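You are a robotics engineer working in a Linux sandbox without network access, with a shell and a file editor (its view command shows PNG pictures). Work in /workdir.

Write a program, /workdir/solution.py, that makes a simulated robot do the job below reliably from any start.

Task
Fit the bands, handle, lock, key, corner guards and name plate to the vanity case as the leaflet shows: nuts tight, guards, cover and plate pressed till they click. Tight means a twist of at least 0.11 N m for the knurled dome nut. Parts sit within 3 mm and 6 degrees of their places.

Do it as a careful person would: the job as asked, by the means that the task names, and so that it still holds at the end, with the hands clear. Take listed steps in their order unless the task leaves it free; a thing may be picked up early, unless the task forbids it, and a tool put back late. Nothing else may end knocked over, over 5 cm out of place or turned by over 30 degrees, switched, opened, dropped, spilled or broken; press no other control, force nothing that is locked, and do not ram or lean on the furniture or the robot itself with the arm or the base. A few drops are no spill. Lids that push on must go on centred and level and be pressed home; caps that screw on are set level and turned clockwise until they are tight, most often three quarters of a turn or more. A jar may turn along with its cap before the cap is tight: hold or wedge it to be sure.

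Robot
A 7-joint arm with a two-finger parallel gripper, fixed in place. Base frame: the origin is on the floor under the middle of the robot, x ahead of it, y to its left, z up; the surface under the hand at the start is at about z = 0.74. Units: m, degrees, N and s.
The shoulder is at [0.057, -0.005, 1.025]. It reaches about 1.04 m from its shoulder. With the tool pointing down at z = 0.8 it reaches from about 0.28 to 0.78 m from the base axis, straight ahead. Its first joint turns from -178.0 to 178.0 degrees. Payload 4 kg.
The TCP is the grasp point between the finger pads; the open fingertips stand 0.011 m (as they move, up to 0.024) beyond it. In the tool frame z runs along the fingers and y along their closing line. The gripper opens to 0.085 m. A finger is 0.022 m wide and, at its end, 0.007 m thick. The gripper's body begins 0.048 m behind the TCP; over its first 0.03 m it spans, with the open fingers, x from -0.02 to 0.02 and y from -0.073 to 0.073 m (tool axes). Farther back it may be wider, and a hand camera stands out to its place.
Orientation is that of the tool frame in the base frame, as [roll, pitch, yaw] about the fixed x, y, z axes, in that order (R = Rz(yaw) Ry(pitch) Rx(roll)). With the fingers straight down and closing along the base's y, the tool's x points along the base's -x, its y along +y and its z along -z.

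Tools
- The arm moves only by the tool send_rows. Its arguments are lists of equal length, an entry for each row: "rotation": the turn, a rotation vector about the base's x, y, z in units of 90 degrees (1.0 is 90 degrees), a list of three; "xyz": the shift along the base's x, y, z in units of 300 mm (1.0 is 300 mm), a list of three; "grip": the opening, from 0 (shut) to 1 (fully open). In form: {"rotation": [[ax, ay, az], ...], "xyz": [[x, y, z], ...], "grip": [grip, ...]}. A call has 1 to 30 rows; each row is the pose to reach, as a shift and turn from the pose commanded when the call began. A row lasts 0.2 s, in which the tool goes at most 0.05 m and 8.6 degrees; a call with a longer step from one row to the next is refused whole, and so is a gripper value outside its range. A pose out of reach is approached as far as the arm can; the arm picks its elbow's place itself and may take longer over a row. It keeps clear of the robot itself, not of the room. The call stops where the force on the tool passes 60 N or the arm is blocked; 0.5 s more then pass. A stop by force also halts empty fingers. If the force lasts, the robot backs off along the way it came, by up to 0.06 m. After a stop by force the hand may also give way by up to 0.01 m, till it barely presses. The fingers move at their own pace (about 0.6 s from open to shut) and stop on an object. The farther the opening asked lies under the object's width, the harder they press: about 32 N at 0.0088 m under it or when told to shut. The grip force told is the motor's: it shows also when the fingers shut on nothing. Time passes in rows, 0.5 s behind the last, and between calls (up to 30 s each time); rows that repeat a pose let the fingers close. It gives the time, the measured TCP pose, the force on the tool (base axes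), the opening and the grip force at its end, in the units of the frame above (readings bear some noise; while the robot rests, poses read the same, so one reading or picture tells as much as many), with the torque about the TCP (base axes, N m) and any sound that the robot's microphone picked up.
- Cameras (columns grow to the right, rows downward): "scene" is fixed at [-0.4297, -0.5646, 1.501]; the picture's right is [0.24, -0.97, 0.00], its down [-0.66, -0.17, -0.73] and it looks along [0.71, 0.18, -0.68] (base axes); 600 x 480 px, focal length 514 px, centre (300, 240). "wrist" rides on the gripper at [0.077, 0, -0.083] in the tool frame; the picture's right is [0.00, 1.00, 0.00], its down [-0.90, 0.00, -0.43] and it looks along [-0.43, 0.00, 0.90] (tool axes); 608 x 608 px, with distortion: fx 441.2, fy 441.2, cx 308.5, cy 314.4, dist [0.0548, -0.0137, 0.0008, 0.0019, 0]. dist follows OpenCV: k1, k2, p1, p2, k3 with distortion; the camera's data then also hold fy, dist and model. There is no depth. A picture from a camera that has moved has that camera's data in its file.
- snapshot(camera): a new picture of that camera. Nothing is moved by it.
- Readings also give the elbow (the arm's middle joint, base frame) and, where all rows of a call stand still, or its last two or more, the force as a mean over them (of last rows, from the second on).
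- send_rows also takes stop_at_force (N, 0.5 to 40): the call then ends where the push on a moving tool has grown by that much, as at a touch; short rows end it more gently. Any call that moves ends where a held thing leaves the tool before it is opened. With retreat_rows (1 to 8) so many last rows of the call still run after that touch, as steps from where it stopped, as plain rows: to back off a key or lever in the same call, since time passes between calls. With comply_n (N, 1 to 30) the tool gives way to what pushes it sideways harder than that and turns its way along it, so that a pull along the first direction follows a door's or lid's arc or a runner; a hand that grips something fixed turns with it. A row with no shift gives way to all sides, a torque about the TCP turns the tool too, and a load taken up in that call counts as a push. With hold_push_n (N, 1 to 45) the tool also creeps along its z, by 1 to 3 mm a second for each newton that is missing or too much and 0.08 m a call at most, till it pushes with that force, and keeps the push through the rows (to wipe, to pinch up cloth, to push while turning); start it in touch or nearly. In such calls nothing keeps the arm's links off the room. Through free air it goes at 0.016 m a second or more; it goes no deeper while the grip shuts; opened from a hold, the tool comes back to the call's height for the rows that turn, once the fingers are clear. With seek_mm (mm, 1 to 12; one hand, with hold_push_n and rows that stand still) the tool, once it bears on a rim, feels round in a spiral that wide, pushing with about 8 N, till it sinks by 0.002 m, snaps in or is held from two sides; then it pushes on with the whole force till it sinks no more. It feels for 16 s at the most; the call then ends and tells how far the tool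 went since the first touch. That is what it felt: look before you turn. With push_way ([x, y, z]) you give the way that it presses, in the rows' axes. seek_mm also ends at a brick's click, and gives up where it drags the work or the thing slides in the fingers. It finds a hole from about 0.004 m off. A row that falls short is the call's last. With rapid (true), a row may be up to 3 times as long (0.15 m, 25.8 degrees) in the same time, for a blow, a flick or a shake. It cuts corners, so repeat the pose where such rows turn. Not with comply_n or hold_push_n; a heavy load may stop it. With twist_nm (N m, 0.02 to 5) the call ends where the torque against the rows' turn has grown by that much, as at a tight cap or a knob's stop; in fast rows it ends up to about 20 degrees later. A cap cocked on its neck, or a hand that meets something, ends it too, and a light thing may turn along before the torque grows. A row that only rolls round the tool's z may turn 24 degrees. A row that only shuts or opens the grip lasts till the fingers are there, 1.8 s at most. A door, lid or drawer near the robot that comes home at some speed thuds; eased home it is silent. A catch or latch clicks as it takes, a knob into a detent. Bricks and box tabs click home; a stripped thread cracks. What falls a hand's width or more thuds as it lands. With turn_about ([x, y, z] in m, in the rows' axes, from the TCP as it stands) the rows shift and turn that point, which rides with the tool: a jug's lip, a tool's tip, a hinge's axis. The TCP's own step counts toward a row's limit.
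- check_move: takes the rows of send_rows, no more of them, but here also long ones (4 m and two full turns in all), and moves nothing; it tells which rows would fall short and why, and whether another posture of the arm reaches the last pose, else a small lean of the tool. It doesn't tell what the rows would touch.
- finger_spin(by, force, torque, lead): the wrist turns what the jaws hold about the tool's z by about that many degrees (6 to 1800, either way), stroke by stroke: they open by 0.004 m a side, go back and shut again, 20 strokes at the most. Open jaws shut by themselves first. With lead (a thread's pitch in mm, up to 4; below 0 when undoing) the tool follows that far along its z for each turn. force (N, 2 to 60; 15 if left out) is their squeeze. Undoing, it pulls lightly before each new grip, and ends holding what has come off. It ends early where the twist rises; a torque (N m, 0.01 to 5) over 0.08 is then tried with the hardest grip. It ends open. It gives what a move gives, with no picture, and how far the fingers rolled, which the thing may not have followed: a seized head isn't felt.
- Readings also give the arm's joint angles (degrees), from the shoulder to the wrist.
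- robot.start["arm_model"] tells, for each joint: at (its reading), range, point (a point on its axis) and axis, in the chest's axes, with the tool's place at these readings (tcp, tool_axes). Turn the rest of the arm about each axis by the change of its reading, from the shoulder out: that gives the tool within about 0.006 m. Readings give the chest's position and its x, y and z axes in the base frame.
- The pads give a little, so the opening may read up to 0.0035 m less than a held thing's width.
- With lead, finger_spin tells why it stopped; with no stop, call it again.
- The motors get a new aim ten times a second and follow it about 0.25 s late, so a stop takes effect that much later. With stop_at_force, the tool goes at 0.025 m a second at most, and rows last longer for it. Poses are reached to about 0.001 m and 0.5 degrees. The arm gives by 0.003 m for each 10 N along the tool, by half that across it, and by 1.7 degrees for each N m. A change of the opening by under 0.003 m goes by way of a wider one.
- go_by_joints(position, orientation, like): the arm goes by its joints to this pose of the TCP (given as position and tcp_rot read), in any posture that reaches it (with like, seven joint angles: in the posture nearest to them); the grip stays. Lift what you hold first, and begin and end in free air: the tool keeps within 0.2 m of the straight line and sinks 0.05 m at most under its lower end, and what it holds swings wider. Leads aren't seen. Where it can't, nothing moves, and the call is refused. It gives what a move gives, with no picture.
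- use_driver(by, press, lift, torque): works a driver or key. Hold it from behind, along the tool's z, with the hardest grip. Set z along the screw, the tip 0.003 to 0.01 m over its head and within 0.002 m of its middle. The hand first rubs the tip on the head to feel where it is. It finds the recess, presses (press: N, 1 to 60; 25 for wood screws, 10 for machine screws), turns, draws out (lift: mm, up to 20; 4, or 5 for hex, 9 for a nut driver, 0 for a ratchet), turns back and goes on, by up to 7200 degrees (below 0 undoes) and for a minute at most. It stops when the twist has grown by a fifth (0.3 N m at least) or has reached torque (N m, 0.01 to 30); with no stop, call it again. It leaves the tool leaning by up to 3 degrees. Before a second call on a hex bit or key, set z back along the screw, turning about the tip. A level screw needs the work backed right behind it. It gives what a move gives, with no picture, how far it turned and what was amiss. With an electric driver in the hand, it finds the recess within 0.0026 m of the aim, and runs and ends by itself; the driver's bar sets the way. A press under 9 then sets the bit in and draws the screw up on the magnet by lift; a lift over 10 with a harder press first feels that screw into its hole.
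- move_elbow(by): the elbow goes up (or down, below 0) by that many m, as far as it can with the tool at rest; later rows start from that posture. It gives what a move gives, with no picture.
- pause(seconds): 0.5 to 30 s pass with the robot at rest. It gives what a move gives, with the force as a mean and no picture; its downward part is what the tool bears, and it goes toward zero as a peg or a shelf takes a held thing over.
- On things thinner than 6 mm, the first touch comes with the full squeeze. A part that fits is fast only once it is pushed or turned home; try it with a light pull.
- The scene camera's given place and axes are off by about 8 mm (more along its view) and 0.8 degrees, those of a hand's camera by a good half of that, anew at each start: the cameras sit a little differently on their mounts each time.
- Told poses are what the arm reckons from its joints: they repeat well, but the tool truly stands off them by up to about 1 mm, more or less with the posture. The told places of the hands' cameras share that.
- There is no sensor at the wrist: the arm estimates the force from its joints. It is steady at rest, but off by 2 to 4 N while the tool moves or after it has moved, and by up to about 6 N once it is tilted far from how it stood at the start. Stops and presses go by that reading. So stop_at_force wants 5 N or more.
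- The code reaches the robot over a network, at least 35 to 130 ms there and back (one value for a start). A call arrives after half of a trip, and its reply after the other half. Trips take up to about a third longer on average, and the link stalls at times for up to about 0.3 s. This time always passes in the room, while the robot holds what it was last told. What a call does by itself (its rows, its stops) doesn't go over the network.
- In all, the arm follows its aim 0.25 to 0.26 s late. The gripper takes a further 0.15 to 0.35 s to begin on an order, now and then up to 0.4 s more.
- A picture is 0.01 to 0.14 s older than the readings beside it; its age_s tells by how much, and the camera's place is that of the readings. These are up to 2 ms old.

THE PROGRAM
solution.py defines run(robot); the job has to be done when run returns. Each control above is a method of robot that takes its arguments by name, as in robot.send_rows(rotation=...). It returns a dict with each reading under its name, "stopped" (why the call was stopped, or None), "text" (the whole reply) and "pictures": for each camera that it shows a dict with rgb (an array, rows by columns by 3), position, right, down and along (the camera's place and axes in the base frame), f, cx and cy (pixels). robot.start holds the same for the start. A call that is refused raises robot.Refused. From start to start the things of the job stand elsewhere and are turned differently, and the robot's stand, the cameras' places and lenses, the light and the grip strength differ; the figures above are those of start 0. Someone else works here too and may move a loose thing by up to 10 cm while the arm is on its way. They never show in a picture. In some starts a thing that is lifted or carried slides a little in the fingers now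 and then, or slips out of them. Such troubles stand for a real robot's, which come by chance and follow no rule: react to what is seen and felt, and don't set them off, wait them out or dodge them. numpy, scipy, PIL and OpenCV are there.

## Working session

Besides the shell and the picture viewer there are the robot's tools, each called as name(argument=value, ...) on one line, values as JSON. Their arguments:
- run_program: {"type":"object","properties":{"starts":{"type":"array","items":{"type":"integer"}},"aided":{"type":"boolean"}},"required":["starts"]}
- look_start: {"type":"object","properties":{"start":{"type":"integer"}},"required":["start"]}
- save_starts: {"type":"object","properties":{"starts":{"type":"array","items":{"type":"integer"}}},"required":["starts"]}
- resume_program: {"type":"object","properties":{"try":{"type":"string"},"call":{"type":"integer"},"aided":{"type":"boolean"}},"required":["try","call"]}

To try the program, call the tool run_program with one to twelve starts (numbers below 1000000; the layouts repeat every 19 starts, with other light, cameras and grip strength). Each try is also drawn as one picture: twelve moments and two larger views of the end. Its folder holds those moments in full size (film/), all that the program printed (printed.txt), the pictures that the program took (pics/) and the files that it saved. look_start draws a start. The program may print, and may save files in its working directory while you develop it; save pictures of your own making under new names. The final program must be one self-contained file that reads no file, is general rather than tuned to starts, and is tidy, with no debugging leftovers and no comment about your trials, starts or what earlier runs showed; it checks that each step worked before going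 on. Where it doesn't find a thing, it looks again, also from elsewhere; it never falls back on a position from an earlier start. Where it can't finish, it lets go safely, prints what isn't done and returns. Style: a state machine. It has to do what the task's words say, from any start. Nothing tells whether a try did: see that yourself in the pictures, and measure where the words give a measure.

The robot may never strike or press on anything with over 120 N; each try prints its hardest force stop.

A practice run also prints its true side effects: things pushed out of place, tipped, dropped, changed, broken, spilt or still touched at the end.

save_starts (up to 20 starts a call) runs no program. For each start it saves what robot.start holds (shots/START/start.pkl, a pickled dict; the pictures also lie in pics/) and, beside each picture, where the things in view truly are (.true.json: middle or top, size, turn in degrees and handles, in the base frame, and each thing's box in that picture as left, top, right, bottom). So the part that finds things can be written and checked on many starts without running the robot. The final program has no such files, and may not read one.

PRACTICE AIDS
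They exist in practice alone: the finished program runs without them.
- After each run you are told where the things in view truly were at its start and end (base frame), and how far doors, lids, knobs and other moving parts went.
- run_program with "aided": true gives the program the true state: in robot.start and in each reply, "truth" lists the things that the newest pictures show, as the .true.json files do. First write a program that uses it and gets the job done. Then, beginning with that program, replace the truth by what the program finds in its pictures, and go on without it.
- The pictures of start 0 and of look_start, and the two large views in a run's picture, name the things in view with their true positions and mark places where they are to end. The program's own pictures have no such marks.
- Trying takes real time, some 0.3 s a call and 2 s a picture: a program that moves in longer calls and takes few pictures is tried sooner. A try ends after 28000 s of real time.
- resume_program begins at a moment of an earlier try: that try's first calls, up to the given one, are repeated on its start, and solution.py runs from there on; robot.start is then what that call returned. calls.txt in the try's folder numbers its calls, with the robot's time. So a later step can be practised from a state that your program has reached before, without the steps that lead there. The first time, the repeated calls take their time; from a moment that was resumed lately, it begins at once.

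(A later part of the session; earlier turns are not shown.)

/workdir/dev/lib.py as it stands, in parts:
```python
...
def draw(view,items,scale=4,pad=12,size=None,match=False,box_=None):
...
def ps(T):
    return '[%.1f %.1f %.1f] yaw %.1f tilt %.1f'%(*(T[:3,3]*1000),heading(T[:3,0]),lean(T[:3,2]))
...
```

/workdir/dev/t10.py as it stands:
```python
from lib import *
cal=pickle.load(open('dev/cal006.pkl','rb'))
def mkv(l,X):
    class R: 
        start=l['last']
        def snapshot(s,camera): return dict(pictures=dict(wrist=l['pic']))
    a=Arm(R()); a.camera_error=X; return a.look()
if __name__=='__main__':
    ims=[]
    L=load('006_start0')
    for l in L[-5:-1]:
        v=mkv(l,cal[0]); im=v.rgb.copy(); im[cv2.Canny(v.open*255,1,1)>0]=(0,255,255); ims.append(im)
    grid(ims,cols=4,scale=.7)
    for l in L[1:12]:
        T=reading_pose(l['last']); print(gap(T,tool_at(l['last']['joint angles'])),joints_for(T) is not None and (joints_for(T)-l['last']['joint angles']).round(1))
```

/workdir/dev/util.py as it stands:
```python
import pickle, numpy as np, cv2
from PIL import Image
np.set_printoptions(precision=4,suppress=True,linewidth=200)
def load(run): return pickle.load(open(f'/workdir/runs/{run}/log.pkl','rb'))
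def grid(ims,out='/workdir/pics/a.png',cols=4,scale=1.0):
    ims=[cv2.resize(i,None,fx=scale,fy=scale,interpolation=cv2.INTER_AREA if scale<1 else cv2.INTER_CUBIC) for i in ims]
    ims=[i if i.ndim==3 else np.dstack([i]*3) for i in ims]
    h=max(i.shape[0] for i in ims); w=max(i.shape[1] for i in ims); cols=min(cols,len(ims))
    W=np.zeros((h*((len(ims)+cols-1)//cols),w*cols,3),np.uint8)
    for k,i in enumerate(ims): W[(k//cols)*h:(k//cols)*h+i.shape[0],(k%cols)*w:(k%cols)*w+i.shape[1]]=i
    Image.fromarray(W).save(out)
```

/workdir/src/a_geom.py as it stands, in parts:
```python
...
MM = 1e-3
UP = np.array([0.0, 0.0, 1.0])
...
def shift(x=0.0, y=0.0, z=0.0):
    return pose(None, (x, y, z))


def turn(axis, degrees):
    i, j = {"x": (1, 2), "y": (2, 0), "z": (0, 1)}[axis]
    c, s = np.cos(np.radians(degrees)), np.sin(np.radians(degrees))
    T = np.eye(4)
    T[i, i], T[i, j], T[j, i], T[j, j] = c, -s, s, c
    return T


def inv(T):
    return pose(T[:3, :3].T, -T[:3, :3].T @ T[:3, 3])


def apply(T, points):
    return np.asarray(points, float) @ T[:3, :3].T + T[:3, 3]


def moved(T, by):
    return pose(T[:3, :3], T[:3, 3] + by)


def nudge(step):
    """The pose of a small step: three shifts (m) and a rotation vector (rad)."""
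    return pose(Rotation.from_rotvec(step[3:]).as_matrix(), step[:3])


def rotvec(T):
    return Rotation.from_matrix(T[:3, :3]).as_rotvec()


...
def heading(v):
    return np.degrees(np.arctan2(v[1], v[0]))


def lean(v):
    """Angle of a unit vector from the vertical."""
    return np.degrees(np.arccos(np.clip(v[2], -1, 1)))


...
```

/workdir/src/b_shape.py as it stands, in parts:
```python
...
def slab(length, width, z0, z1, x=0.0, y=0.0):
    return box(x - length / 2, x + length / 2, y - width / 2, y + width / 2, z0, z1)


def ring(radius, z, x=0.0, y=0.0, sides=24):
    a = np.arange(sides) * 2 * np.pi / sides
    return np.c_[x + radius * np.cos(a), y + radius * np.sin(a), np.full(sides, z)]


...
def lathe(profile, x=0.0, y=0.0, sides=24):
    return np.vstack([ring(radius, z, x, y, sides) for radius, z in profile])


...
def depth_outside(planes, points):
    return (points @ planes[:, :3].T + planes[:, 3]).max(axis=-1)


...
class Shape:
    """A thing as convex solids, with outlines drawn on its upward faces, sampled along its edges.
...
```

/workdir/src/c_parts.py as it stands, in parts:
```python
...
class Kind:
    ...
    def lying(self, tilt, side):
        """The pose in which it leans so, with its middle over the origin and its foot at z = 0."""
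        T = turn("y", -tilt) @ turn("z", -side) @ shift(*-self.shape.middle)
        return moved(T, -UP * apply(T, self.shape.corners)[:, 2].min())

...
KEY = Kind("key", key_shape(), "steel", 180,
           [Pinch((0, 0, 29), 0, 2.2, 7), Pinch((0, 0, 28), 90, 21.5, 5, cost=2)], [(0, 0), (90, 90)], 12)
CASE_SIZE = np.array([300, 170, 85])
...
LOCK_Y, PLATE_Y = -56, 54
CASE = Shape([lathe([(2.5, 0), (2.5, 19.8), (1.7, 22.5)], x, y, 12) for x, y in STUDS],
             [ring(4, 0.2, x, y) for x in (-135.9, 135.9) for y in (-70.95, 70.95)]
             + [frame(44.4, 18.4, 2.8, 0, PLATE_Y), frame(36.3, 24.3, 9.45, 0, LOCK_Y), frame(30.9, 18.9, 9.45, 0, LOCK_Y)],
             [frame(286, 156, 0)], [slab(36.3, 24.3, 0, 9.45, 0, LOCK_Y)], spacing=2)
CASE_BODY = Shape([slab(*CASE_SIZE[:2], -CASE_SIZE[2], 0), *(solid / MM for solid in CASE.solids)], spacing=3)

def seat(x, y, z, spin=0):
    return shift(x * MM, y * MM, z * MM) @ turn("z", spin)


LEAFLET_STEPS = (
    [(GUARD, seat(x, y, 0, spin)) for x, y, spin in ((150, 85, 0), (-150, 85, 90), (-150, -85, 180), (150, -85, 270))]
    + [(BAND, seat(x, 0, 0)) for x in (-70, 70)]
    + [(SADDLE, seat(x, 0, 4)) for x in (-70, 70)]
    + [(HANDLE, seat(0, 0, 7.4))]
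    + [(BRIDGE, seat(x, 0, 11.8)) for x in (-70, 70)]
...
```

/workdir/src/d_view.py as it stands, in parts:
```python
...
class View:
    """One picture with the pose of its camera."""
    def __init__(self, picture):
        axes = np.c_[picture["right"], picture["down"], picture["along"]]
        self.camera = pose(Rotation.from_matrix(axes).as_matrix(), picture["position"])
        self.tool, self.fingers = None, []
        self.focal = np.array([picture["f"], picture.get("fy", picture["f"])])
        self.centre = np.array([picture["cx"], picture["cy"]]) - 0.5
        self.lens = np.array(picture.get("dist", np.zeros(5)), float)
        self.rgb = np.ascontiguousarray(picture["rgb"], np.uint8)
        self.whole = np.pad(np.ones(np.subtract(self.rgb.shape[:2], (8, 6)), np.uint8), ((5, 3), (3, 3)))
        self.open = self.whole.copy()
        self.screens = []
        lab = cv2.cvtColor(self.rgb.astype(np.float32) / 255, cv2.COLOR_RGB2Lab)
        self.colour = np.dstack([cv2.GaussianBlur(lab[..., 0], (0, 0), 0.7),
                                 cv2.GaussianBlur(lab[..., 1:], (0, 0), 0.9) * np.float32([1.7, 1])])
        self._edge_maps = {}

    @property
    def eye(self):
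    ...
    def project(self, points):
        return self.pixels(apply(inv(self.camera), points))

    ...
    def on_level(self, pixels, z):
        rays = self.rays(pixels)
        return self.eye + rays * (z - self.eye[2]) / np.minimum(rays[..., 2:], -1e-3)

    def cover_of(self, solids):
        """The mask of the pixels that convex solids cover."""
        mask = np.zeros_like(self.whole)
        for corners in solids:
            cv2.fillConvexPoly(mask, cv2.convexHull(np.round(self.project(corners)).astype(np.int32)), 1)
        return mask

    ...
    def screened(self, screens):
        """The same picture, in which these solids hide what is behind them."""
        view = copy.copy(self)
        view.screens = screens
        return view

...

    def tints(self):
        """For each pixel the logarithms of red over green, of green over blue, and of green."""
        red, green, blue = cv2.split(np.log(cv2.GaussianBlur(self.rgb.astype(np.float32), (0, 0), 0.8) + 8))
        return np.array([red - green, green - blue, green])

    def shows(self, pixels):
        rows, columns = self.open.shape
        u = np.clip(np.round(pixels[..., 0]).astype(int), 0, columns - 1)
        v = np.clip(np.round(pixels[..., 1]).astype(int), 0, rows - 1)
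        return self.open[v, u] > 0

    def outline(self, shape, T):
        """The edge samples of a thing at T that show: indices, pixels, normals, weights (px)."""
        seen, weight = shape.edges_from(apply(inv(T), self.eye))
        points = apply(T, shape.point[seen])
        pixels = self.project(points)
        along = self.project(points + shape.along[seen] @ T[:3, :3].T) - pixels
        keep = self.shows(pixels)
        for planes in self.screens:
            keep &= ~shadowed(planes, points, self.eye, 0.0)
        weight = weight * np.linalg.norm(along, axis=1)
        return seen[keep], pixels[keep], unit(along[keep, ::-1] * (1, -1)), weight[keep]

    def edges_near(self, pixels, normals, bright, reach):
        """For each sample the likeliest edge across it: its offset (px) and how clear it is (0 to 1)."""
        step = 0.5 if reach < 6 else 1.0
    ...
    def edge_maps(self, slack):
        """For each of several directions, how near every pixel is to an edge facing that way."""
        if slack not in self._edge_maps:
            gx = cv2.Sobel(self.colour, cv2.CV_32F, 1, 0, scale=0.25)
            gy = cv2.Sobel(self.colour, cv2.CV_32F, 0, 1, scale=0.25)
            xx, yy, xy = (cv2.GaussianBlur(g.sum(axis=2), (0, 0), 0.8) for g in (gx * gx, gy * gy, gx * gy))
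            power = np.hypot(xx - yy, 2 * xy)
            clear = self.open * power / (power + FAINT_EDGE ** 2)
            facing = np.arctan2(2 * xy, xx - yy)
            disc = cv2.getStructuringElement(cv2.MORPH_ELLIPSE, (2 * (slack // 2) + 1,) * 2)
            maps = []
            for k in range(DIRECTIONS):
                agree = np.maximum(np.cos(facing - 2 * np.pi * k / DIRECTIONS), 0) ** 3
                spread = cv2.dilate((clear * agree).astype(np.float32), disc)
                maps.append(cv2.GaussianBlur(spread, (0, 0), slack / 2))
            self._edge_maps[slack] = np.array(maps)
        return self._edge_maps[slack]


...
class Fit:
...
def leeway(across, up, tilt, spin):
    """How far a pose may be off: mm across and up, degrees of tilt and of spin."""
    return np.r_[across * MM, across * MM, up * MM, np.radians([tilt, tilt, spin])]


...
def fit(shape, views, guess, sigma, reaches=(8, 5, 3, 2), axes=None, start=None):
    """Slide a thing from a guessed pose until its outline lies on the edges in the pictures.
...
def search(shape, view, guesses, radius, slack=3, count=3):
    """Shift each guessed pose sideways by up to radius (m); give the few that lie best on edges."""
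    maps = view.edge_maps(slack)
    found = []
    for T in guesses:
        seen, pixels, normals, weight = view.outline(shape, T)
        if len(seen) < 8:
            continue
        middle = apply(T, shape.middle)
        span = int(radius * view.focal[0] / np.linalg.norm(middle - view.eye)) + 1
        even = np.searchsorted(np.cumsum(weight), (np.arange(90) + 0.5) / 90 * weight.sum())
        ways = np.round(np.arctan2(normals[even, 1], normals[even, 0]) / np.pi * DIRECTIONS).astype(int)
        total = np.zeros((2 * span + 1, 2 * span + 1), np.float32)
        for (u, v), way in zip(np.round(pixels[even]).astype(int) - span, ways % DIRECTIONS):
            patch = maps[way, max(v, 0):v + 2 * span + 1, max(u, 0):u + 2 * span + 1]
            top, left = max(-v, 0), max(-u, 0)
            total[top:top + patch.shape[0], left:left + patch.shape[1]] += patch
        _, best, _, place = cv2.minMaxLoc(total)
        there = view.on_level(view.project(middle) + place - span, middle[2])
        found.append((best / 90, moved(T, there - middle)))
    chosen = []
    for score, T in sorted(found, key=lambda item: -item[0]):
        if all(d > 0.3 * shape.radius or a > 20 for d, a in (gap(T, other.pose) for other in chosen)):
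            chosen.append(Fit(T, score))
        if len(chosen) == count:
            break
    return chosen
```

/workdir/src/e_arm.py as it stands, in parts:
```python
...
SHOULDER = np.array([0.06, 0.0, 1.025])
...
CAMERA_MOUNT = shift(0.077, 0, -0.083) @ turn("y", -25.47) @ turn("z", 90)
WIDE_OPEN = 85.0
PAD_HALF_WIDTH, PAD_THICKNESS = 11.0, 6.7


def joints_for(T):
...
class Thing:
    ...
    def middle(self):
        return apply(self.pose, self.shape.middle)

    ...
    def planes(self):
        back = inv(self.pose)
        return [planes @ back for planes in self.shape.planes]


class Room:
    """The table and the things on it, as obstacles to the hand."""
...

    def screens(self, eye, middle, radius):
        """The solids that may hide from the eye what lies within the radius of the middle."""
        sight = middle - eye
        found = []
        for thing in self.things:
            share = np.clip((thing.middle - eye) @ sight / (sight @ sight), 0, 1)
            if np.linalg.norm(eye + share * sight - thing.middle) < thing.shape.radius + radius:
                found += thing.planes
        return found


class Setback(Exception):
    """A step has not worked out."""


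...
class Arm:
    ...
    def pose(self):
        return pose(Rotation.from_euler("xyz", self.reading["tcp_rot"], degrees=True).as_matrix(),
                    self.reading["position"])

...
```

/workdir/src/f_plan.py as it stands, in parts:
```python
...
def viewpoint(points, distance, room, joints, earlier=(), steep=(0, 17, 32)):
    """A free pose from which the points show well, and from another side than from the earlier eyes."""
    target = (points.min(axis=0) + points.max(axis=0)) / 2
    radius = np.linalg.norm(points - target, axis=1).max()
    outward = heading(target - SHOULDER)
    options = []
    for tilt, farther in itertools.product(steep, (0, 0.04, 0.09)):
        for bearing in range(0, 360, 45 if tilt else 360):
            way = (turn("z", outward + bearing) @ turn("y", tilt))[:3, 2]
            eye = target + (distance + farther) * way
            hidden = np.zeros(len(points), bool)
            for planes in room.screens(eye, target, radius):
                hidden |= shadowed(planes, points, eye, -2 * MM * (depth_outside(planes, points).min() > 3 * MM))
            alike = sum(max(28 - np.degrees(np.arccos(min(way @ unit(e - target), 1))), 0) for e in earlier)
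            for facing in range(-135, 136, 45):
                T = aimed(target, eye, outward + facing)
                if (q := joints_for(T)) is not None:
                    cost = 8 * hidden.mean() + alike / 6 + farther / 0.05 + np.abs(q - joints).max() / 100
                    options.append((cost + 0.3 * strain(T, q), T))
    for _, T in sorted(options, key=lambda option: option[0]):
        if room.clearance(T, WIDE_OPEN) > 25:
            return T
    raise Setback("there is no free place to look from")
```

View /workdir/pics/a.png

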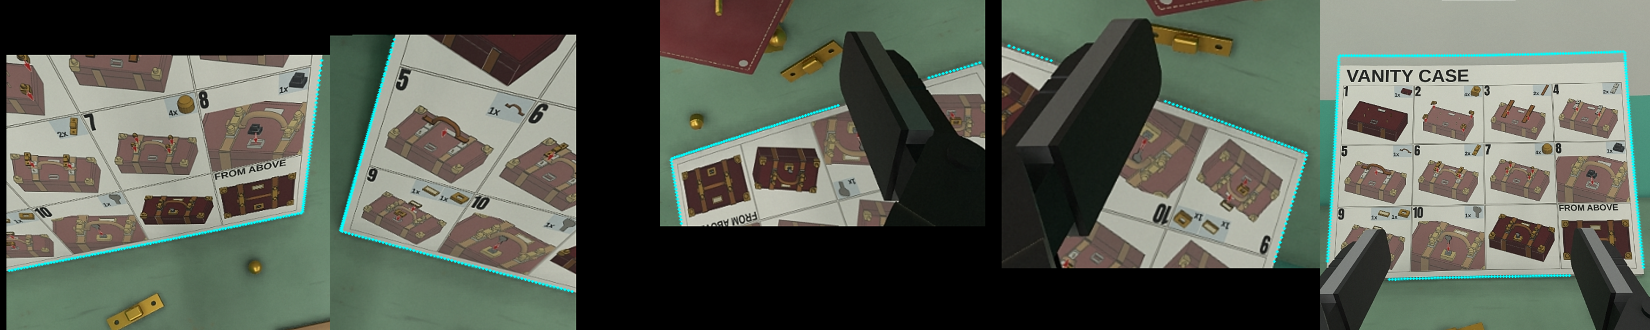

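```bash
cd /workdir && ./py - <<'E'
from lib import *
for cam in('wrist','scene'):
  for st in range(19):
    s=pickle.load(open(f'shots/{st}/start.pkl','rb')); v=View(s['pictures'][cam]); r,y,l=t=v.tints(); out=[]
    for m in ((r>.08)&(y>.25)&(y-r<.35)&(l>4),(r<-.08)&(r>-.35)&(y>.08)&(l>4.3),(r-y>.3)&(l>3.5)):
        out.append(np.median(t[:,m],1).round(2) if m.sum()>3000 else None)
    if cam=='wrist' or st%4==0: print(cam,st,*out)
E
```

```text
wrist 0 [0.23 0.42 4.86] [-0.2   0.21  4.98] [0.53 0.02 4.39]
wrist 1 [0.23 0.45 4.73] [-0.2   0.22  5.03] [0.59 0.04 4.3 ]
wrist 2 [0.26 0.42 4.85] [-0.15  0.23  4.98] [0.64 0.06 4.12]
wrist 3 [0.17 0.38 4.68] [-0.24  0.19  4.85] [0.55 0.01 4.16]
wrist 4 [0.2  0.39 4.97] [-0.22  0.15  5.16] [ 0.54 -0.01  4.29]
wrist 5 [0.26 0.45 4.7 ] [-0.17  0.22  5.04] None
wrist 6 [0.2  0.41 4.59] [-0.23  0.2   4.89] [0.46 0.   4.3 ]
wrist 7 [0.29 0.49 4.67] [-0.15  0.25  4.91] [0.67 0.09 4.02]
wrist 8 [0.19 0.38 4.75] [-0.23  0.18  5.03] [ 0.56 -0.    4.31]
wrist 9 [0.23 0.43 4.81] [-0.17  0.28  4.91] [0.59 0.09 4.06]
wrist 10 [0.22 0.38 4.99] [-0.18  0.18  5.14] [0.62 0.02 4.27]
wrist 11 [0.26 0.41 4.74] [-0.17  0.19  5.04] [0.61 0.02 4.22]
wrist 12 [0.2  0.45 4.62] [-0.23  0.22  4.92] [0.59 0.06 4.02]
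wrist 13 [0.26 0.47 4.73] [-0.18  0.26  4.91] [0.59 0.07 4.27]
wrist 14 [0.19 0.47 4.64] [-0.25  0.25  4.85] [0.55 0.07 3.97]
wrist 15 [0.25 0.43 4.88] [-0.15  0.21  5.1 ] [0.66 0.05 4.09]
wrist 16 [0.18 0.37 4.83] [-0.24  0.18  5.11] [0.55 0.01 4.23]
wrist 17 [0.2  0.42 4.99] [-0.17  0.25  5.08] [0.59 0.09 4.14]
wrist 18 [0.22 0.4  4.93] [-0.19  0.21  5.03] [0.57 0.04 4.25]
scene 0 [0.29 0.44 4.93] [-0.12  0.22  5.1 ] [0.69 0.06 4.23]
scene 4 [0.18 0.35 4.97] [-0.23  0.16  5.1 ] [0.54 0.01 4.14]
scene 8 [0.22 0.41 4.81] [-0.19  0.18  5.03] [0.62 0.03 4.06]
scene 12 [0.25 0.45 4.81] [-0.18  0.22  5.03] [0.65 0.07 4.05]
scene 16 [0.19 0.38 4.9 ] [-0.23  0.17  5.12] [0.57 0.01 4.18]
```

```bash
cd /workdir && python3 - <<'E'
s=open('/workdir/src/c_parts.py').read()
s=s.replace('''

def seat(''','''
BOARD = slab(248.3, 308.4, 0, 9)
RAIL_TRAY = Shape([BOARD] + [slab(229, width, 9, 18, 0, y) for y, width in ((-104.8, 7.7), (-20, 7.7), (57.9, 5.8), (93.8, 5.8))],
                  spacing=3)
KEY_STAND = (74.65, -9.8)
BLOCK_TRAY = Shape([BOARD, slab(139, 13.6, 9, 18, -40, 57.1)]
                   + [slab(25.6, 25.6, 9, 31, x, -111.6) for x in (-88, -30, 28, 86)]
                   + [slab(29.5, 6.15, 9, 21, KEY_STAND[0], KEY_STAND[1] + y) for y in (-4.8, 4.8)], spacing=3)
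LEAFLET_LEAN = turn("y", 30)
LEAFLET = Shape([apply(LEAFLET_LEAN, box(0, 3, -211, 211, 0, 298))], spacing=4)
LEAFLET_STAND = Shape([np.vstack([box(0, 152, -211, 211, 0, 0), box(148, 152, -211, 211, 260, 260)])], spacing=5)


def seat(''')
open('/workdir/src/c_parts.py','w').write(s)
s=open('/workdir/src/d_view.py').read()
a=s.index('    def tints(self)'); b=s.index('    def shows(self')
s=s[:a]+'''    def tints(self):
        """For each pixel the logarithms of red over green, of green over blue, and of green."""
        red, green, blue = cv2.split(np.log(cv2.GaussianBlur(self.rgb.astype(np.float32), (0, 0), 0.8) + 8))
        return np.array([red - green - self.cast[0], green - blue - self.cast[1], green], np.float32)

    def material(self, name):
        """The mask of the pixels that have the colour of a material."""
        if not self._materials:
            red, yellow, light = tints = self.tints()
            warm = (red > 0.08) & (yellow > 0.25) & (yellow - red < 0.4) & (red - yellow < 0.1)
            levels = np.clip(np.dstack(tints) * (100, 100, 40) + (100, 50, 0), 0, 255).astype(np.uint8)
            odd = cv2.absdiff(levels, cv2.medianBlur(levels, 151)).max(axis=2) > 10
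            masks = {"table": (red < -0.09) & (yellow > 0.07) & (yellow < 0.4) & (light > 4.1),
                     "red": red - yellow > 0.27,
                     "wood": warm,
                     "paper": (np.abs(red) < 0.08) & (np.abs(yellow - 0.07) < 0.09) & (light > 4.7),
                     "print": cv2.morphologyEx(np.uint8(red > -0.09), cv2.MORPH_CLOSE, np.ones((7, 7))),
                     "brass": yellow - np.maximum(red, 0) > 0.42,
                     "leather": warm & (red > 0.28),
                     "dark": (yellow < 0.04) & (red < 0.08) & (light < 4.7),
                     "steel": odd & (red < 0.14) & (yellow < 0.28) & (light > 4.4)}
            self._materials.update({key: np.uint8(mask) for key, mask in masks.items()})
        return self._materials[name]

'''+s[b:]
s=s.replace('''        self._edge_maps = {}

    @property''','''        self.cast = np.zeros(2)
        self._edge_maps, self._materials = {}, {}

    @property''')
s=s.replace('''    def shows(self, pixels):
''','''    def shows(self, pixels, mask=None):
''').replace('return self.open[v, u] > 0','return (self.open if mask is None else mask)[v, u] > 0')
s=s.replace('self._edge_maps[slack] = np.array(maps)','self._edge_maps[slack] = np.uint8(255 * np.array(maps))').replace('best / 90','best / 90 / 255')
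open('/workdir/src/d_view.py','w').write(s)
E
cat > src/g_find.py <<'E'
# ---------------------------------------------------------------- finding the things on the table

WOOD_TINT = np.array([0.23, 0.42])
CELL = 0.01
FLOOR_GRID = np.dstack(np.meshgrid(np.arange(-0.8, 1.3, CELL), np.arange(-1.2, 1.2, CELL), 0.0))


def colour_cast(views):
    """How far the camera's colours are off, judged by the trays."""
    wood = np.hstack([view.tints()[:2, view.material("wood") & view.open > 0] for view in views])
    return np.median(wood, axis=1) - WOOD_TINT if wood.size > 20000 else np.zeros(2)


def floor_map(views, material, z):
    """For each cell of a level, the pictures that show the material there less those that show another, over all."""
    votes = counts = 0
    for view in views:
        pixels = view.project(FLOOR_GRID + z * UP)
        seen = view.shows(pixels)
        votes = votes + seen * (2.0 * view.shows(pixels, view.material(material)) - 1)
        counts = counts + seen
    return np.float32(votes / np.maximum(counts, 1))


def spot(views, material, level, inside, outside, count=1):
    """Rough poses at which the inside points (mm) of a big thing show its material and the outside ones don't."""
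    maps = {z: floor_map(views, material, level + z * MM) for z in {*inside[:, 2], *outside[:, 2]}}
    maps = {z: np.where(votes == 0, 0.2, (votes + 1) / 2) for z, votes in maps.items()}
    spins = np.arange(0, 360, 4)
    scores = np.zeros((len(spins), *FLOOR_GRID.shape[:2]), np.float32)
    for score, spin in zip(scores, spins):
        for points, weight in ((inside, 1.0), (outside, -0.6)):
            for (x, y, _), z in zip(np.round(apply(turn("z", spin), points) * MM / CELL).astype(int), points[:, 2]):
                score += np.roll(maps[z], (-y, -x), (0, 1)) * (weight / len(points))
    found = []
    for _ in range(count):
        k, row, column = np.unravel_index(scores.argmax(), scores.shape)
        found.append(Fit(shift(*FLOOR_GRID[row, column, :2], level) @ turn("z", spins[k]), scores.max()))
        scores[:, np.linalg.norm(FLOOR_GRID - FLOOR_GRID[row, column], axis=2) < 0.24] = -1
    return found


def spot_oblong(views, material, level, length, width, count=1):
    steps = np.linspace(-1, 1, 5)
    lattice = np.array([[a, b, 0] for a in steps for b in steps])
    rim = lattice[np.abs(lattice).max(axis=1) == 1]
    return spot(views, material, level, lattice * (length / 2 - 10, width / 2 - 10, 0),
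                rim * (length / 2 + 10, width / 2 + 10, 0), count)


def best_views(shape, T, views, count):
    """The pictures that show the most of a thing."""
    lengths = [view.outline(shape, T)[3].sum() for view in views]
    return [views[i] for i in np.argsort(lengths)[::-1][:count] if lengths[i] > 0.3 * max(lengths)]


def home_in(shape, views, guesses, radius, sigma, slack=5):
    """The best fit of a big thing that is within the radius of one of the guesses."""
    views = best_views(shape, guesses[0], views, 3)
    starts = search(shape, views[0], guesses, radius, slack) if views else []
    fits = [fit(shape, views, start.pose, sigma, (12, 8, 8, 5, 3, 2)) for start in starts]
    return max(fits, key=lambda f: f.score, default=Fit(guesses[0]))


def find_case(views, table):
    rough, = spot_oblong(views, "red", table + CASE_SIZE[2] * MM, *CASE_SIZE[:2])
    guesses = [rough.pose @ turn("z", a + b) for a in (0, 180) for b in range(-12, 13, 2)]
    return home_in(CASE, views, guesses, 0.04, leeway(10, 10, 0.5, 3))


def find_leaflet(views, table):
    def on_board(places):
        return apply(LEAFLET_LEAN, [(0, y, z) for y, z in places]).round()

    heights = (10, 60, 120, 180, 240)
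    inside = on_board(itertools.product(np.linspace(-200, 200, 13), heights))
    outside = np.vstack([on_board(itertools.product((-230, 230), heights)), [(-20, y, 0) for y in range(-200, 201, 50)]])
    rough, = spot(views, "paper", table, inside, outside)
    traced = [view.traced(view.material("print")) for view in views]
    guesses = [rough.pose @ turn("z", a) for a in range(-10, 11, 2)]
    found = home_in(LEAFLET, traced, guesses, 0.03, leeway(20, 1, 0.1, 3), 9)
    return [Thing(LEAFLET_STAND, found.pose if found.score > 0.3 else rough.pose)] if rough.score > 0.2 else []


def find_trays(views, table):
    trays = []
    for rough in spot_oblong(views, "wood", table + 9 * MM, *np.ptp(BOARD, axis=0)[:2], count=2):
        guesses = [moved(rough.pose, -9 * MM * UP) @ turn("z", a + b) for a in (0, 180) for b in range(-6, 7, 2)]
        fits = [(home_in(shape, views, guesses, 0.025, leeway(10, 0.5, 0.1, 3)), shape) for shape in (RAIL_TRAY, BLOCK_TRAY)]
        found, shape = max(fits, key=lambda item: item[0].score)
        if found.score > 0.4:
            trays.append(Thing(shape, found.pose))
    return trays


def hand_eye(views, cases):
    """How the hand's camera sits off its told place, and the case's pose, from the case as each picture has it."""
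    seen = [inv(view.camera) @ T for view, T in zip(views, cases)]
    level = shift(*cases[0][:3, 3]) @ turn("z", heading(cases[0][:3, 0]))

    def misses(x):
        errors = [inv(level @ nudge(x[6:])) @ view.tool @ CAMERA_MOUNT @ nudge(x[:6]) @ C for view, C in zip(views, seen)]
        return np.r_[np.ravel([np.r_[E[:3, 3], rotvec(E)] / leeway(0.3, 0.3, 0.1, 0.05) for E in errors]),
                     x / np.r_[leeway(5, 8, 0.5, 0.5), leeway(50, 50, 0.15, 5)]]

    x = least_squares(misses, np.zeros(12), x_scale=1e-3, loss="soft_l1").x
    return nudge(x[:6]), level @ nudge(x[6:])


@dataclass(eq=False)
class Part(Thing):
    kind: Kind = None
    score: float = 0.0
    failed: list = field(default_factory=list)      # the grasps that have not worked


def patches(view, material):
    """The mask of a material with its specks left out and its holes filled."""
    mask = cv2.morphologyEx(view.material(material), cv2.MORPH_CLOSE, np.ones((3, 3))) & view.open
    outlines, _ = cv2.findContours(mask, cv2.RETR_EXTERNAL, cv2.CHAIN_APPROX_SIMPLE)
    small = [line for line in outlines if cv2.contourArea(line) < 0.1 * mask.size]
    return cv2.morphologyEx(cv2.drawContours(mask, small, -1, 1, -1), cv2.MORPH_OPEN, np.ones((4, 4)))


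class Table:
    """What is known of the things on the table."""

    def __init__(self, case):
        self.case = Thing(CASE_BODY, case)
        self.level = case[2, 3] - CASE_SIZE[2] * MM
        self.trays, self.loose, self.fitted = [], [], []
        self.fixtures = [Thing(ROBOT_STAND, shift(*SHOULDER))]
        self.bare = None

    def mounted(self):
        return [Thing(part.shape, self.case.pose @ part.pose) for part in self.fitted]

    def room(self, without=None):
        things = [self.case, *self.fixtures, *self.trays, *self.loose, *self.mounted()]
        return Room(self.level, [thing for thing in things if thing is not without])

    def unblocked(self, views, middle, radius, without=None):
        """The pictures that face a place, with all that may stand before it as screens."""
        things = [t for t in (self.case, *self.fixtures, *self.loose, *self.mounted()) if t is not without]
        return [view.screened(screens(things, view.eye, middle, radius)) for view in views
                if view.shows(view.project(middle + ring(radius / 2, 0, sides=6))).any()]

    def ground(self, place):
        """The height of what a thing at that place would lie on."""
        for thing, top in ((self.case, CASE_SIZE[2]), *((tray, 9) for tray in self.trays)):
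            if depth_outside(thing.planes[0], np.r_[place[:2], self.level + 4 * MM]) < 0:
                return self.level + top * MM
        return self.level

    def merit(self, kind, views, found):
        """How well a fit explains the pictures: by its edges, and by filling a patch of its material."""
        fill, overlap = [], []
        for view in views:
            cover = view.cover_of([apply(found.pose, solid) for solid in kind.shape.solids]) & view.open
            patch = patches(view, kind.material)
            both = np.count_nonzero(cover & patch)
            around = cv2.dilate(cover, np.ones((15, 15), np.uint8)) & patch
            fill.append(both / (np.count_nonzero(cover) + 1))
            overlap.append(both / (np.count_nonzero(cover | around) + 1))
        if kind.material == "steel":
            return found.score
        return (2 * found.score + np.mean(overlap)) / 3 * min(max(fill) / 0.6, 1)

    def match(self, kind, views, place, radius, without=None, hint=None):
        """The best fit of a kind of part lying within the radius of a place."""
        views = self.unblocked(views, place, kind.shape.radius + radius, without)
        foot = shift(*place[:2], self.ground(place))
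        views = best_views(kind.shape, foot @ kind.lying(0, 0), views, 3)
        if not views:
            return Fit(foot)
        step = min(15, round(0.3 / kind.shape.radius))
        slack = 2 * round(0.0016 * views[0].focal[0] / np.linalg.norm(views[0].eye - place)) + 1
        starts = [] if hint is None else [hint]
        for rests, count in ((kind.rests[:1], 2), (kind.rests[1:], 3)):
            guesses = [foot @ turn("z", a) @ kind.lying(tilt, side) for tilt, side in rests
                       for a in range(0, 360 if tilt % 180 else int(kind.symmetry) or 1, step)]
            starts += [start.pose for start in search(kind.shape, views[0], guesses, radius, slack, count)]
        fits = [fit(kind.shape, views, T, leeway(6, 6, 6, 8), (10, 8, 5, 3, 2)) for T in starts]
        for found in fits:
            unusual = lean(found.pose[:3, 2]) > kind.rests[0][0] + 35
            found.score = self.merit(kind, views, found) - 0.04 * unusual
        return max(fits, key=lambda f: f.score, default=Fit(foot))

    def blots(self, views, material):
        """Places, sizes and areas of the patches of a material that no known thing accounts for."""
        known = [apply(t.pose, s) for t in (*self.fixtures, *self.loose, *self.mounted()) for s in t.shape.solids]
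        known += [apply(self.case.pose, solid) for solid in CASE_TRIM]
        found = []
        for view in views:
            ahead = [solid for solid in known if apply(inv(view.camera), solid)[:, 2].max() > 0.05]
            mask = patches(view, material) & (1 - cv2.dilate(view.cover_of(ahead), np.ones((7, 7), np.uint8)))
            count, labels, stats, centres = cv2.connectedComponentsWithStats(mask)
            for k in range(1, count):
                place = view.on_level(centres[k], self.case.pose[2, 3] + 0.008)
                if self.ground(place) < self.level + 0.05:
                    place = view.on_level(centres[k], self.level + 0.015)
                scale = np.linalg.norm(place - view.eye) / view.focal[0]
                size, area = np.hypot(*stats[k, 2:4]) * scale, stats[k, 4] * (scale / MM) ** 2
                if area > 90 and size < 0.35 and self.over_table(place):
                    cut = np.any(cv2.dilate(np.uint8(labels == k), None) > view.open)
                    found.append((scale + cut, place, size, area))
        return [item[1:] for item in sorted(found, key=lambda item: item[0])]

    def over_table(self, place):
        near = np.linalg.norm(FLOOR_GRID[..., :2] - place[:2], axis=2) < 0.05
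        within_reach = np.linalg.norm((place - SHOULDER)[:2]) < 1.0
        return within_reach and (self.ground(place) > self.level or self.bare[near].mean() > 0.15)

    def missing(self, kind):
        return (sum(k is kind for k, _ in LEAFLET_STEPS)
                - sum(part.kind is kind for part in self.loose + self.fitted))

    def take_stock(self, views):
        """Add the parts that show in the pictures and are not yet known."""
        for tray in self.trays:
            if tray.shape is BLOCK_TRAY and self.missing(KEY) > 0:
                stand = tray.pose @ seat(*KEY_STAND, 9)
                found = fit(KEY.shape, [view.screened(tray.planes) for view in views], stand, leeway(1.5, 0.5, 2, 2), (4, 3, 2))
                if found.score > 0.25 and found.length > 40:
                    self.loose.append(Part(KEY.shape, found.pose, KEY, found.score))
        for material in ("brass", "dark", "leather", "steel"):
            kinds = [kind for kind in dict.fromkeys(k for k, _ in LEAFLET_STEPS[len(self.fitted):]) if kind.material == material]
            tried = []
            while any(self.missing(kind) > 0 for kind in kinds):
                fresh = [blot for blot in self.blots(views, material)
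                         if all(np.linalg.norm(blot[0] - place) > 0.012 for place in tried)]
                for place, size, area in fresh:
                    if all(np.linalg.norm(place - other) > 0.012 for other in tried):
                        tried.append(place)
                        if self.recognise(views, kinds, place, size, area):
                            break
                else:
                    break

    def recognise(self, views, kinds, place, size, area):
        fits = [(self.match(kind, views, place, np.clip(abs(size / 2 - kind.shape.radius), 0.012, 0.06) + size / 8), kind)
                for kind in kinds if area > 0.1 * (kind.shape.radius / MM) ** 2]
        found, kind = max(fits, key=lambda item: item[0].score, default=(Fit(None), None))
        if found.score > RECOGNISED:
            self.loose.append(Part(kind.shape, found.pose, kind, found.score))
        return found.score > RECOGNISED


RECOGNISED = 0.5


E
python3 - <<'E'
s=open('/workdir/src/e_arm.py').read()
a=s.index('    def screens(self'); b=s.index('class Setback')
s=s[:a].rstrip()+'''


def screens(things, eye, middle, radius):
    """The solids of the things that may hide from the eye what lies within the radius of the middle."""
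    sight = middle - eye
    found = []
    for thing in things:
        share = np.clip((thing.middle - eye) @ sight / (sight @ sight), 0, 1)
        if np.linalg.norm(eye + share * sight - thing.middle) < thing.shape.radius + radius:
            found += thing.planes
    return found


'''+s[b:]
s=s.replace('''PAD_HALF_WIDTH, PAD_THICKNESS = 11.0, 6.7
''','''PAD_HALF_WIDTH, PAD_THICKNESS = 11.0, 6.7
ROBOT_STAND = Shape([lathe([(65, -290), (65, 60)], sides=12), slab(200, 200, -330, -285)], spacing=10)
''')
open('/workdir/src/e_arm.py','w').write(s)
s=open('/workdir/src/f_plan.py').read().replace('room.screens(eye,','screens(room.things, eye,'); open('/workdir/src/f_plan.py','w').write(s)
s=open('/workdir/src/c_parts.py').read()
s=s.replace('''
BOARD = ''','''CASE_TRIM = CASE.solids + [MM * solid for solid in (
    slab(45, 19, 0, 3, 0, PLATE_Y), *(slab(30, 6, -85, 0, x, y) for x in (-70, 70) for y in (-86, 86)))]

BOARD = ''',1)
open('/workdir/src/c_parts.py','w').write(s)
E
cat > dev/t14.py <<'E'
from t10 import *
import time,sys
def cmp(tb,tr):
    tr=[o for o in tr if 'case' not in o['name'].split()[-1]]
    for p in tb.loose:
        o=min(tr,key=lambda o:np.linalg.norm(p.middle-o['centre'])); d=(p.middle-o['centre'])*1000
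        print('  %-12s %.2f'%(p.kind.name,p.score),ps(p.pose),*((o['name'].split()[-1],d.round(1),o['yaw'],o['tilt']) if np.linalg.norm(d)<25 else ()))
def over(v,tb):
    return draw(v,[(t.shape,t.pose) for t in tb.loose+tb.fixtures[1:]+tb.trays+[tb.case]],scale=1,box_=(304,304,304))
if __name__=='__main__':
  ims=[]
  for st in map(int,sys.argv[1:]):
    L=load(f'006_start{st}'); vs=[mkv(l,cal[st]) for l in L if l['tag']=='survey']; cs=[mkv(l,cal[st]) for l in L if l['tag']=='case']; t=time.time()
    r,=spot_oblong([View(L[0]['pic'])],'red',.825,300,170); print(ps(r.pose),r.score)
    cast=colour_cast(vs)
    for v in vs+cs: v.cast=cast; v._materials.clear()
    c=find_case(vs,.74); print(ps(c.pose),'%.2f'%c.score,time.time()-t); tb=Table(c.pose); vs+=cs
    tb.fixtures+=find_leaflet(vs,tb.level); tb.trays=find_trays(vs,tb.level); tb.bare=floor_map(vs,'table',tb.level)>0; print(len(tb.fixtures),len(tb.trays),time.time()-t)
    tb.take_stock(vs); print(len(tb.loose),time.time()-t); cmp(tb,sum([l['truth'] for l in L],[]))
    ims+=[over(vs[i],tb) for i in(1,2,7)]
  grid(ims,cols=3)
E
./py dev/t14.py 0
```

```text
[370.0 -470.0 825.0] yaw 140.0 tilt 0.0 0.8475001
[362.8 -481.7 824.6] yaw 133.1 tilt 0.2 0.90 1.8730494976043701
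2 2 4.859705924987793
19 55.63401961326599
  key          0.68 [34.1 -658.2 748.8] yaw -135.4 tilt 1.4 key [-0.4 -1.3 -0.2] -135.0 2
  nut          0.77 [218.2 -506.2 738.7] yaw -0.2 tilt 11.4 nut [ 0.1 -0.9 -1.7] 176.0 0
  nut          0.82 [335.7 -632.3 740.2] yaw 0.6 tilt 3.3 nut [ 0.4 -1.   0. ] -154.0 0
  bridge       0.81 [542.1 -404.7 739.8] yaw 169.5 tilt 1.2 bridge [ 1.  -0.7 -0.2] -10.0 0
  nut          0.82 [225.9 -315.9 739.8] yaw 0.3 tilt 2.9 nut [ 0.8 -1.3 -0.4] -155.0 0
  corner guard 0.86 [247.1 -707.3 761.3] yaw 130.4 tilt 43.4
  lock cover   0.85 [82.0 -372.3 739.0] yaw 122.3 tilt 2.2
  bridge       0.83 [408.7 -175.0 747.8] yaw 136.1 tilt 1.4 bridge [ 0.7 -1.2 -1.2] 136.0 0
  corner guard 0.81 [59.6 -717.3 769.6] yaw 49.4 tilt 40.7 guard [ 0.4 -1.6 -0.4] 48.0 42
  name plate   0.64 [163.3 -623.3 757.8] yaw 45.2 tilt 0.8
  corner guard 0.83 [52.5 -572.8 768.4] yaw -104.9 tilt 36.3 guard [-0.3 -1.8 -0.6] -107.0 42
  nut          0.85 [268.2 -811.4 740.7] yaw -0.8 tilt 3.4 nut [ 0.2 -0.9  0.5] -62.0 0
  corner guard 0.81 [-42.4 -486.9 761.1] yaw 49.0 tilt 41.1
  lock barrel  0.69 [185.1 -349.2 739.5] yaw 36.2 tilt 0.6 barrel [ 1.  -1.2 -0.1] 37.0 0
  band         0.76 [537.6 -83.7 756.7] yaw 46.0 tilt 4.0 band [ 1.5  0.2 -1.3] -134.0 0
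  handle       0.75 [526.1 -234.9 753.3] yaw 86.1 tilt 5.8 handle [1.3 0.4 0.9] -94.0 6
  saddle       0.64 [236.7 -455.5 748.4] yaw -139.1 tilt 173.9
  key          0.61 [245.2 -492.0 739.9] yaw 115.5 tilt 0.7
  saddle       0.66 [332.4 -571.8 738.6] yaw -140.5 tilt 80.6
```

```bash
cd /workdir && python3 - <<'E'
s=open('/workdir/src/d_view.py').read()
a=s.index('    def material(self'); b=s.index('    def shows(self')
s=s[:a]+'''    def balance(self, cast):
        self.cast, self._materials = cast, {}

    def material(self, name):
        """The mask of the pixels that have the colour of a material."""
        if not self._materials:
            red, yellow, light = self.tints()
            warm = (red > 0.08) & (yellow > 0.25) & (yellow - red < 0.4) & (red - yellow < 0.1)
            green = np.uint8((red < -0.09) & (yellow > 0.07) & (yellow < 0.4) & (light > 3.6))
            _, labels, stats, _ = cv2.connectedComponentsWithStats(green)
            expanse = cv2.dilate(green & (stats[labels, 4] > 0.03 * green.size), np.ones((5, 5), np.uint8))
            self._materials.update(
                table=green & (light > 4.2), red=np.uint8(red - yellow > 0.27), wood=np.uint8(warm),
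                paper=np.uint8((np.abs(red) < 0.08) & (np.abs(yellow - 0.07) < 0.09) & (light > 4.7)),
                print=cv2.morphologyEx(np.uint8(red > -0.09), cv2.MORPH_CLOSE, np.ones((7, 7))),
                brass=self._patches(yellow - np.maximum(red, 0) > 0.42),
                leather=self._patches(warm & (red > 0.28)),
                dark=self._patches((yellow < 0.04) & (red < 0.08) & (light < 4.9)),
                steel=self._patches((red < 0.14) & (yellow < 0.28) & (yellow > 0) & (light > 4.3) & (expanse == 0)))
        return self._materials[name]

    def _patches(self, mask):
        """The mask with its specks left out and its holes filled."""
        mask = cv2.morphologyEx(np.uint8(mask), cv2.MORPH_CLOSE, np.ones((3, 3))) & self.open
        outlines, _ = cv2.findContours(mask, cv2.RETR_EXTERNAL, cv2.CHAIN_APPROX_SIMPLE)
        small = [line for line in outlines if cv2.contourArea(line) < 0.06 * mask.size]
        return cv2.morphologyEx(cv2.drawContours(mask, small, -1, 1, -1), cv2.MORPH_OPEN, np.ones((5, 5)))

'''+s[b:]
open('/workdir/src/d_view.py','w').write(s)
s=open('/workdir/src/g_find.py').read()
a=s.index('def patches('); b=s.index('class Table')
s=s[:a]+s[b:]
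s=s.replace('patches(view, kind.material)','view.material(kind.material)').replace('patches(view, material)','view.material(material)')
s=s.replace('''        if kind.material == "steel":
            return found.score
        return (2 * found.score + np.mean(overlap)) / 3 * min(max(fill) / 0.6, 1)
''','''        corners = apply(found.pose, kind.shape.corners)
        sunk = max(self.level - corners[:, 2].min(), -depth_outside(self.case.planes[0], corners).min())
        return (2 * found.score + max(overlap)) / 3 * min(max(fill) / 0.6, 1) - max(sunk / MM - 4, 0) / 30
''')
s=s.replace('''found.append((scale + cut, place, size, area))
        return [item[1:] for item in sorted(found, key=lambda item: item[0])]''','''found.append((scale + cut, Blot(view, np.nonzero(labels == k), place, size, area)))
        return [blot for _, blot in sorted(found, key=lambda item: item[0])]''').replace('"""Places, sizes and areas of the patches','"""The patches')
s=s.replace('''class Table:''','''@dataclass
class Blot:
    """A patch of one material in a picture."""
    view: View
    pixels: tuple
    place: np.ndarray
    size: float
    area: float     # mm squared

    def lies_on(self, things):
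        solids = [apply(thing.pose, solid) for thing in things for solid in thing.shape.solids]
        return self.view.cover_of(solids)[self.pixels].mean() > 0.2


class Table:''')
a=s.index('            tried = []'); b=s.index('RECOGNISED = ')
s=s[:a]+'''            if any(self.missing(kind) > 0 for kind in kinds):
                tried = []
                while self.recognise(views, kinds, self.blots(views, material), tried):
                    pass
        self.loose.sort(key=lambda part: part.score)
        for part in list(self.loose):
            if self.missing(part.kind) < 0:
                self.loose.remove(part)

    def recognise(self, views, kinds, blots, tried):
        """Add the parts that the blots turn out to be, and note the places of the other blots as tried."""
        new = []
        for blot in blots:
            if blot.lies_on(new) or sum(np.linalg.norm(blot.place - place) < 0.02 for place in tried) > 1:
                continue
            fits = [(self.match(kind, views, blot.place, min(abs(blot.size / 2 - kind.shape.radius) + 0.015, 0.08),
                                lead=blot.view), kind)
                    for kind in kinds if blot.area > 0.12 * (kind.shape.radius / MM) ** 2]
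            found, kind = max(fits, key=lambda item: item[0].score, default=(Fit(None), None))
            if found.score > RECOGNISED and all(np.linalg.norm(apply(found.pose, kind.shape.middle) - part.middle) > 0.012
                                                for part in self.loose):
                new.append(Part(kind.shape, found.pose, kind, found.score))
                self.loose.append(new[-1])
            else:
                tried.append(blot.place)
        return new


'''+s[b:]
s=s.replace('without=None, hint=None):','without=None, hint=None, lead=None):').replace('''            return Fit(foot)
''','''            return Fit(foot)
        lead = lead or views[0]
''').replace('views[0].focal[0] / np.linalg.norm(views[0].eye - place)','lead.focal[0] / np.linalg.norm(lead.eye - place)').replace('search(kind.shape, views[0], guesses','search(kind.shape, lead, guesses')
open('/workdir/src/g_find.py','w').write(s)
E
sed -i 's/v.cast=cast; v._materials.clear()/v.balance(cast)/' dev/t14.py
python3 - <<'E'
s=open('/workdir/dev/t14.py').read()
a=s.index('    for p in tb.loose'); b=s.index('def over')
s=s[:a]+'''    for p in tb.loose:
        o=min(tr,key=lambda o:np.linalg.norm(p.middle-o['centre'])); d=np.linalg.norm(p.middle-o['centre'])*1000
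        print('%s %.2f t%.0f'%(p.kind.name.split()[-1],p.score,lean(p.pose[:3,2])),*(('ok' if o['name'].split()[-1]==p.kind.name.split()[-1] else 'BAD',d.round(1),o['tilt']) if d<25 else ('?',)),end=' | ')
    print()
'''+s[b:]
open('/workdir/dev/t14.py','w').write(s)
E
(./py dev/t14.py 0 1 > /tmp/o1 &  ./py dev/t14.py 3 6; wait; cat /tmp/o1)
```

```text
[490.0 -40.0 825.0] yaw 12.0 tilt 0.0 0.76750004
[523.3 2.0 824.7] yaw 9.7 tilt 0.2 0.92 0.9340753555297852
2 2 2.9932339191436768
19 74.72273778915405
barrel 0.51 t1 ok 0.8 0 | key 0.71 t2 ok 1.3 2 | band 0.73 t2 ok 1.0 0 | band 0.74 t3 ok 0.8 0 | guard 0.76 t29 ok 2.5 24 | nut 0.81 t1 ok 0.4 0 | bridge 0.81 t9 ok 0.8 8 | handle 0.82 t0 ok 0.8 0 | guard 0.83 t40 ? | nut 0.83 t1 ok 0.7 0 | nut 0.83 t2 ok 0.6 0 | cover 0.83 t33 ? | guard 0.84 t43 ? | guard 0.84 t40 ok 1.0 42 | saddle 0.86 t2 ok 0.7 0 | saddle 0.86 t1 ok 0.9 0 | plate 0.87 t1 ? | bridge 0.89 t4 ok 0.6 0 | nut 0.90 t1 ok 1.1 0 | 
[360.0 -300.0 825.0] yaw 88.0 tilt 0.0 0.80250007
[358.9 -283.4 824.8] yaw -91.0 tilt 0.2 0.93 0.8263888359069824
2 2 2.9508094787597656
19 69.3864221572876
key 0.71 t1 ok 1.3 2 | barrel 0.76 t0 ok 0.6 0 | band 0.79 t4 ok 1.7 0 | handle 0.79 t0 ok 1.9 0 | band 0.80 t4 ok 1.6 0 | saddle 0.82 t1 ok 1.8 0 | guard 0.84 t43 ok 1.3 42 | guard 0.85 t52 ? | saddle 0.85 t1 ok 1.7 0 | guard 0.85 t40 ? | nut 0.85 t3 ok 1.1 0 | nut 0.86 t3 ok 1.3 0 | nut 0.87 t1 ok 1.1 0 | cover 0.87 t1 ? | plate 0.87 t5 ? | guard 0.87 t44 ok 1.1 42 | nut 0.89 t3 ok 1.7 0 | bridge 0.90 t2 ok 2.1 0 | bridge 0.91 t1 ok 1.6 0 | 
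[370.0 -470.0 825.0] yaw 140.0 tilt 0.0 0.8475001
[362.8 -481.7 824.6] yaw 133.1 tilt 0.2 0.90 0.8809235095977783
2 2 3.005577802658081
19 57.551182985305786
key 0.68 t1 ok 1.4 2 | barrel 0.75 t1 ok 1.6 0 | band 0.76 t1 ok 1.4 0 | plate 0.76 t6 ? | handle 0.77 t6 ok 1.7 6 | band 0.78 t4 ok 2.0 0 | nut 0.81 t13 ok 1.9 0 | guard 0.82 t41 ok 1.6 42 | guard 0.82 t41 ? | bridge 0.83 t1 ok 1.3 0 | saddle 0.84 t1 ok 1.6 0 | guard 0.85 t36 ok 1.9 42 | saddle 0.85 t2 ok 1.5 0 | nut 0.85 t3 ok 1.6 0 | bridge 0.85 t1 ok 1.8 0 | guard 0.86 t39 ? | nut 0.86 t3 ok 1.1 0 | cover 0.88 t2 ? | nut 0.89 t3 ok 1.1 0 | 
[460.0 -450.0 825.0] yaw 52.0 tilt 0.0 0.8475001
[451.0 -451.4 824.1] yaw -135.0 tilt 0.3 0.85 0.7891919612884521
2 2 2.8807878494262695
18 53.40564155578613
key 0.64 t3 ok 2.3 2 | barrel 0.69 t1 ok 1.7 0 | nut 0.72 t2 ok 1.2 0 | band 0.74 t4 ok 1.4 0 | guard 0.76 t37 ok 1.5 42 | nut 0.79 t1 ok 1.0 0 | nut 0.80 t2 ok 1.1 0 | guard 0.82 t53 ? | plate 0.82 t4 ? | handle 0.83 t0 ok 1.1 0 | guard 0.84 t42 ok 0.9 42 | bridge 0.84 t0 ok 1.6 0 | bridge 0.85 t10 ok 1.2 11 | guard 0.85 t43 ? | cover 0.88 t1 ? | nut 0.89 t2 ok 1.4 0 | saddle 0.89 t1 ok 0.5 0 | saddle 0.91 t178 ok 1.1 0 | 
```

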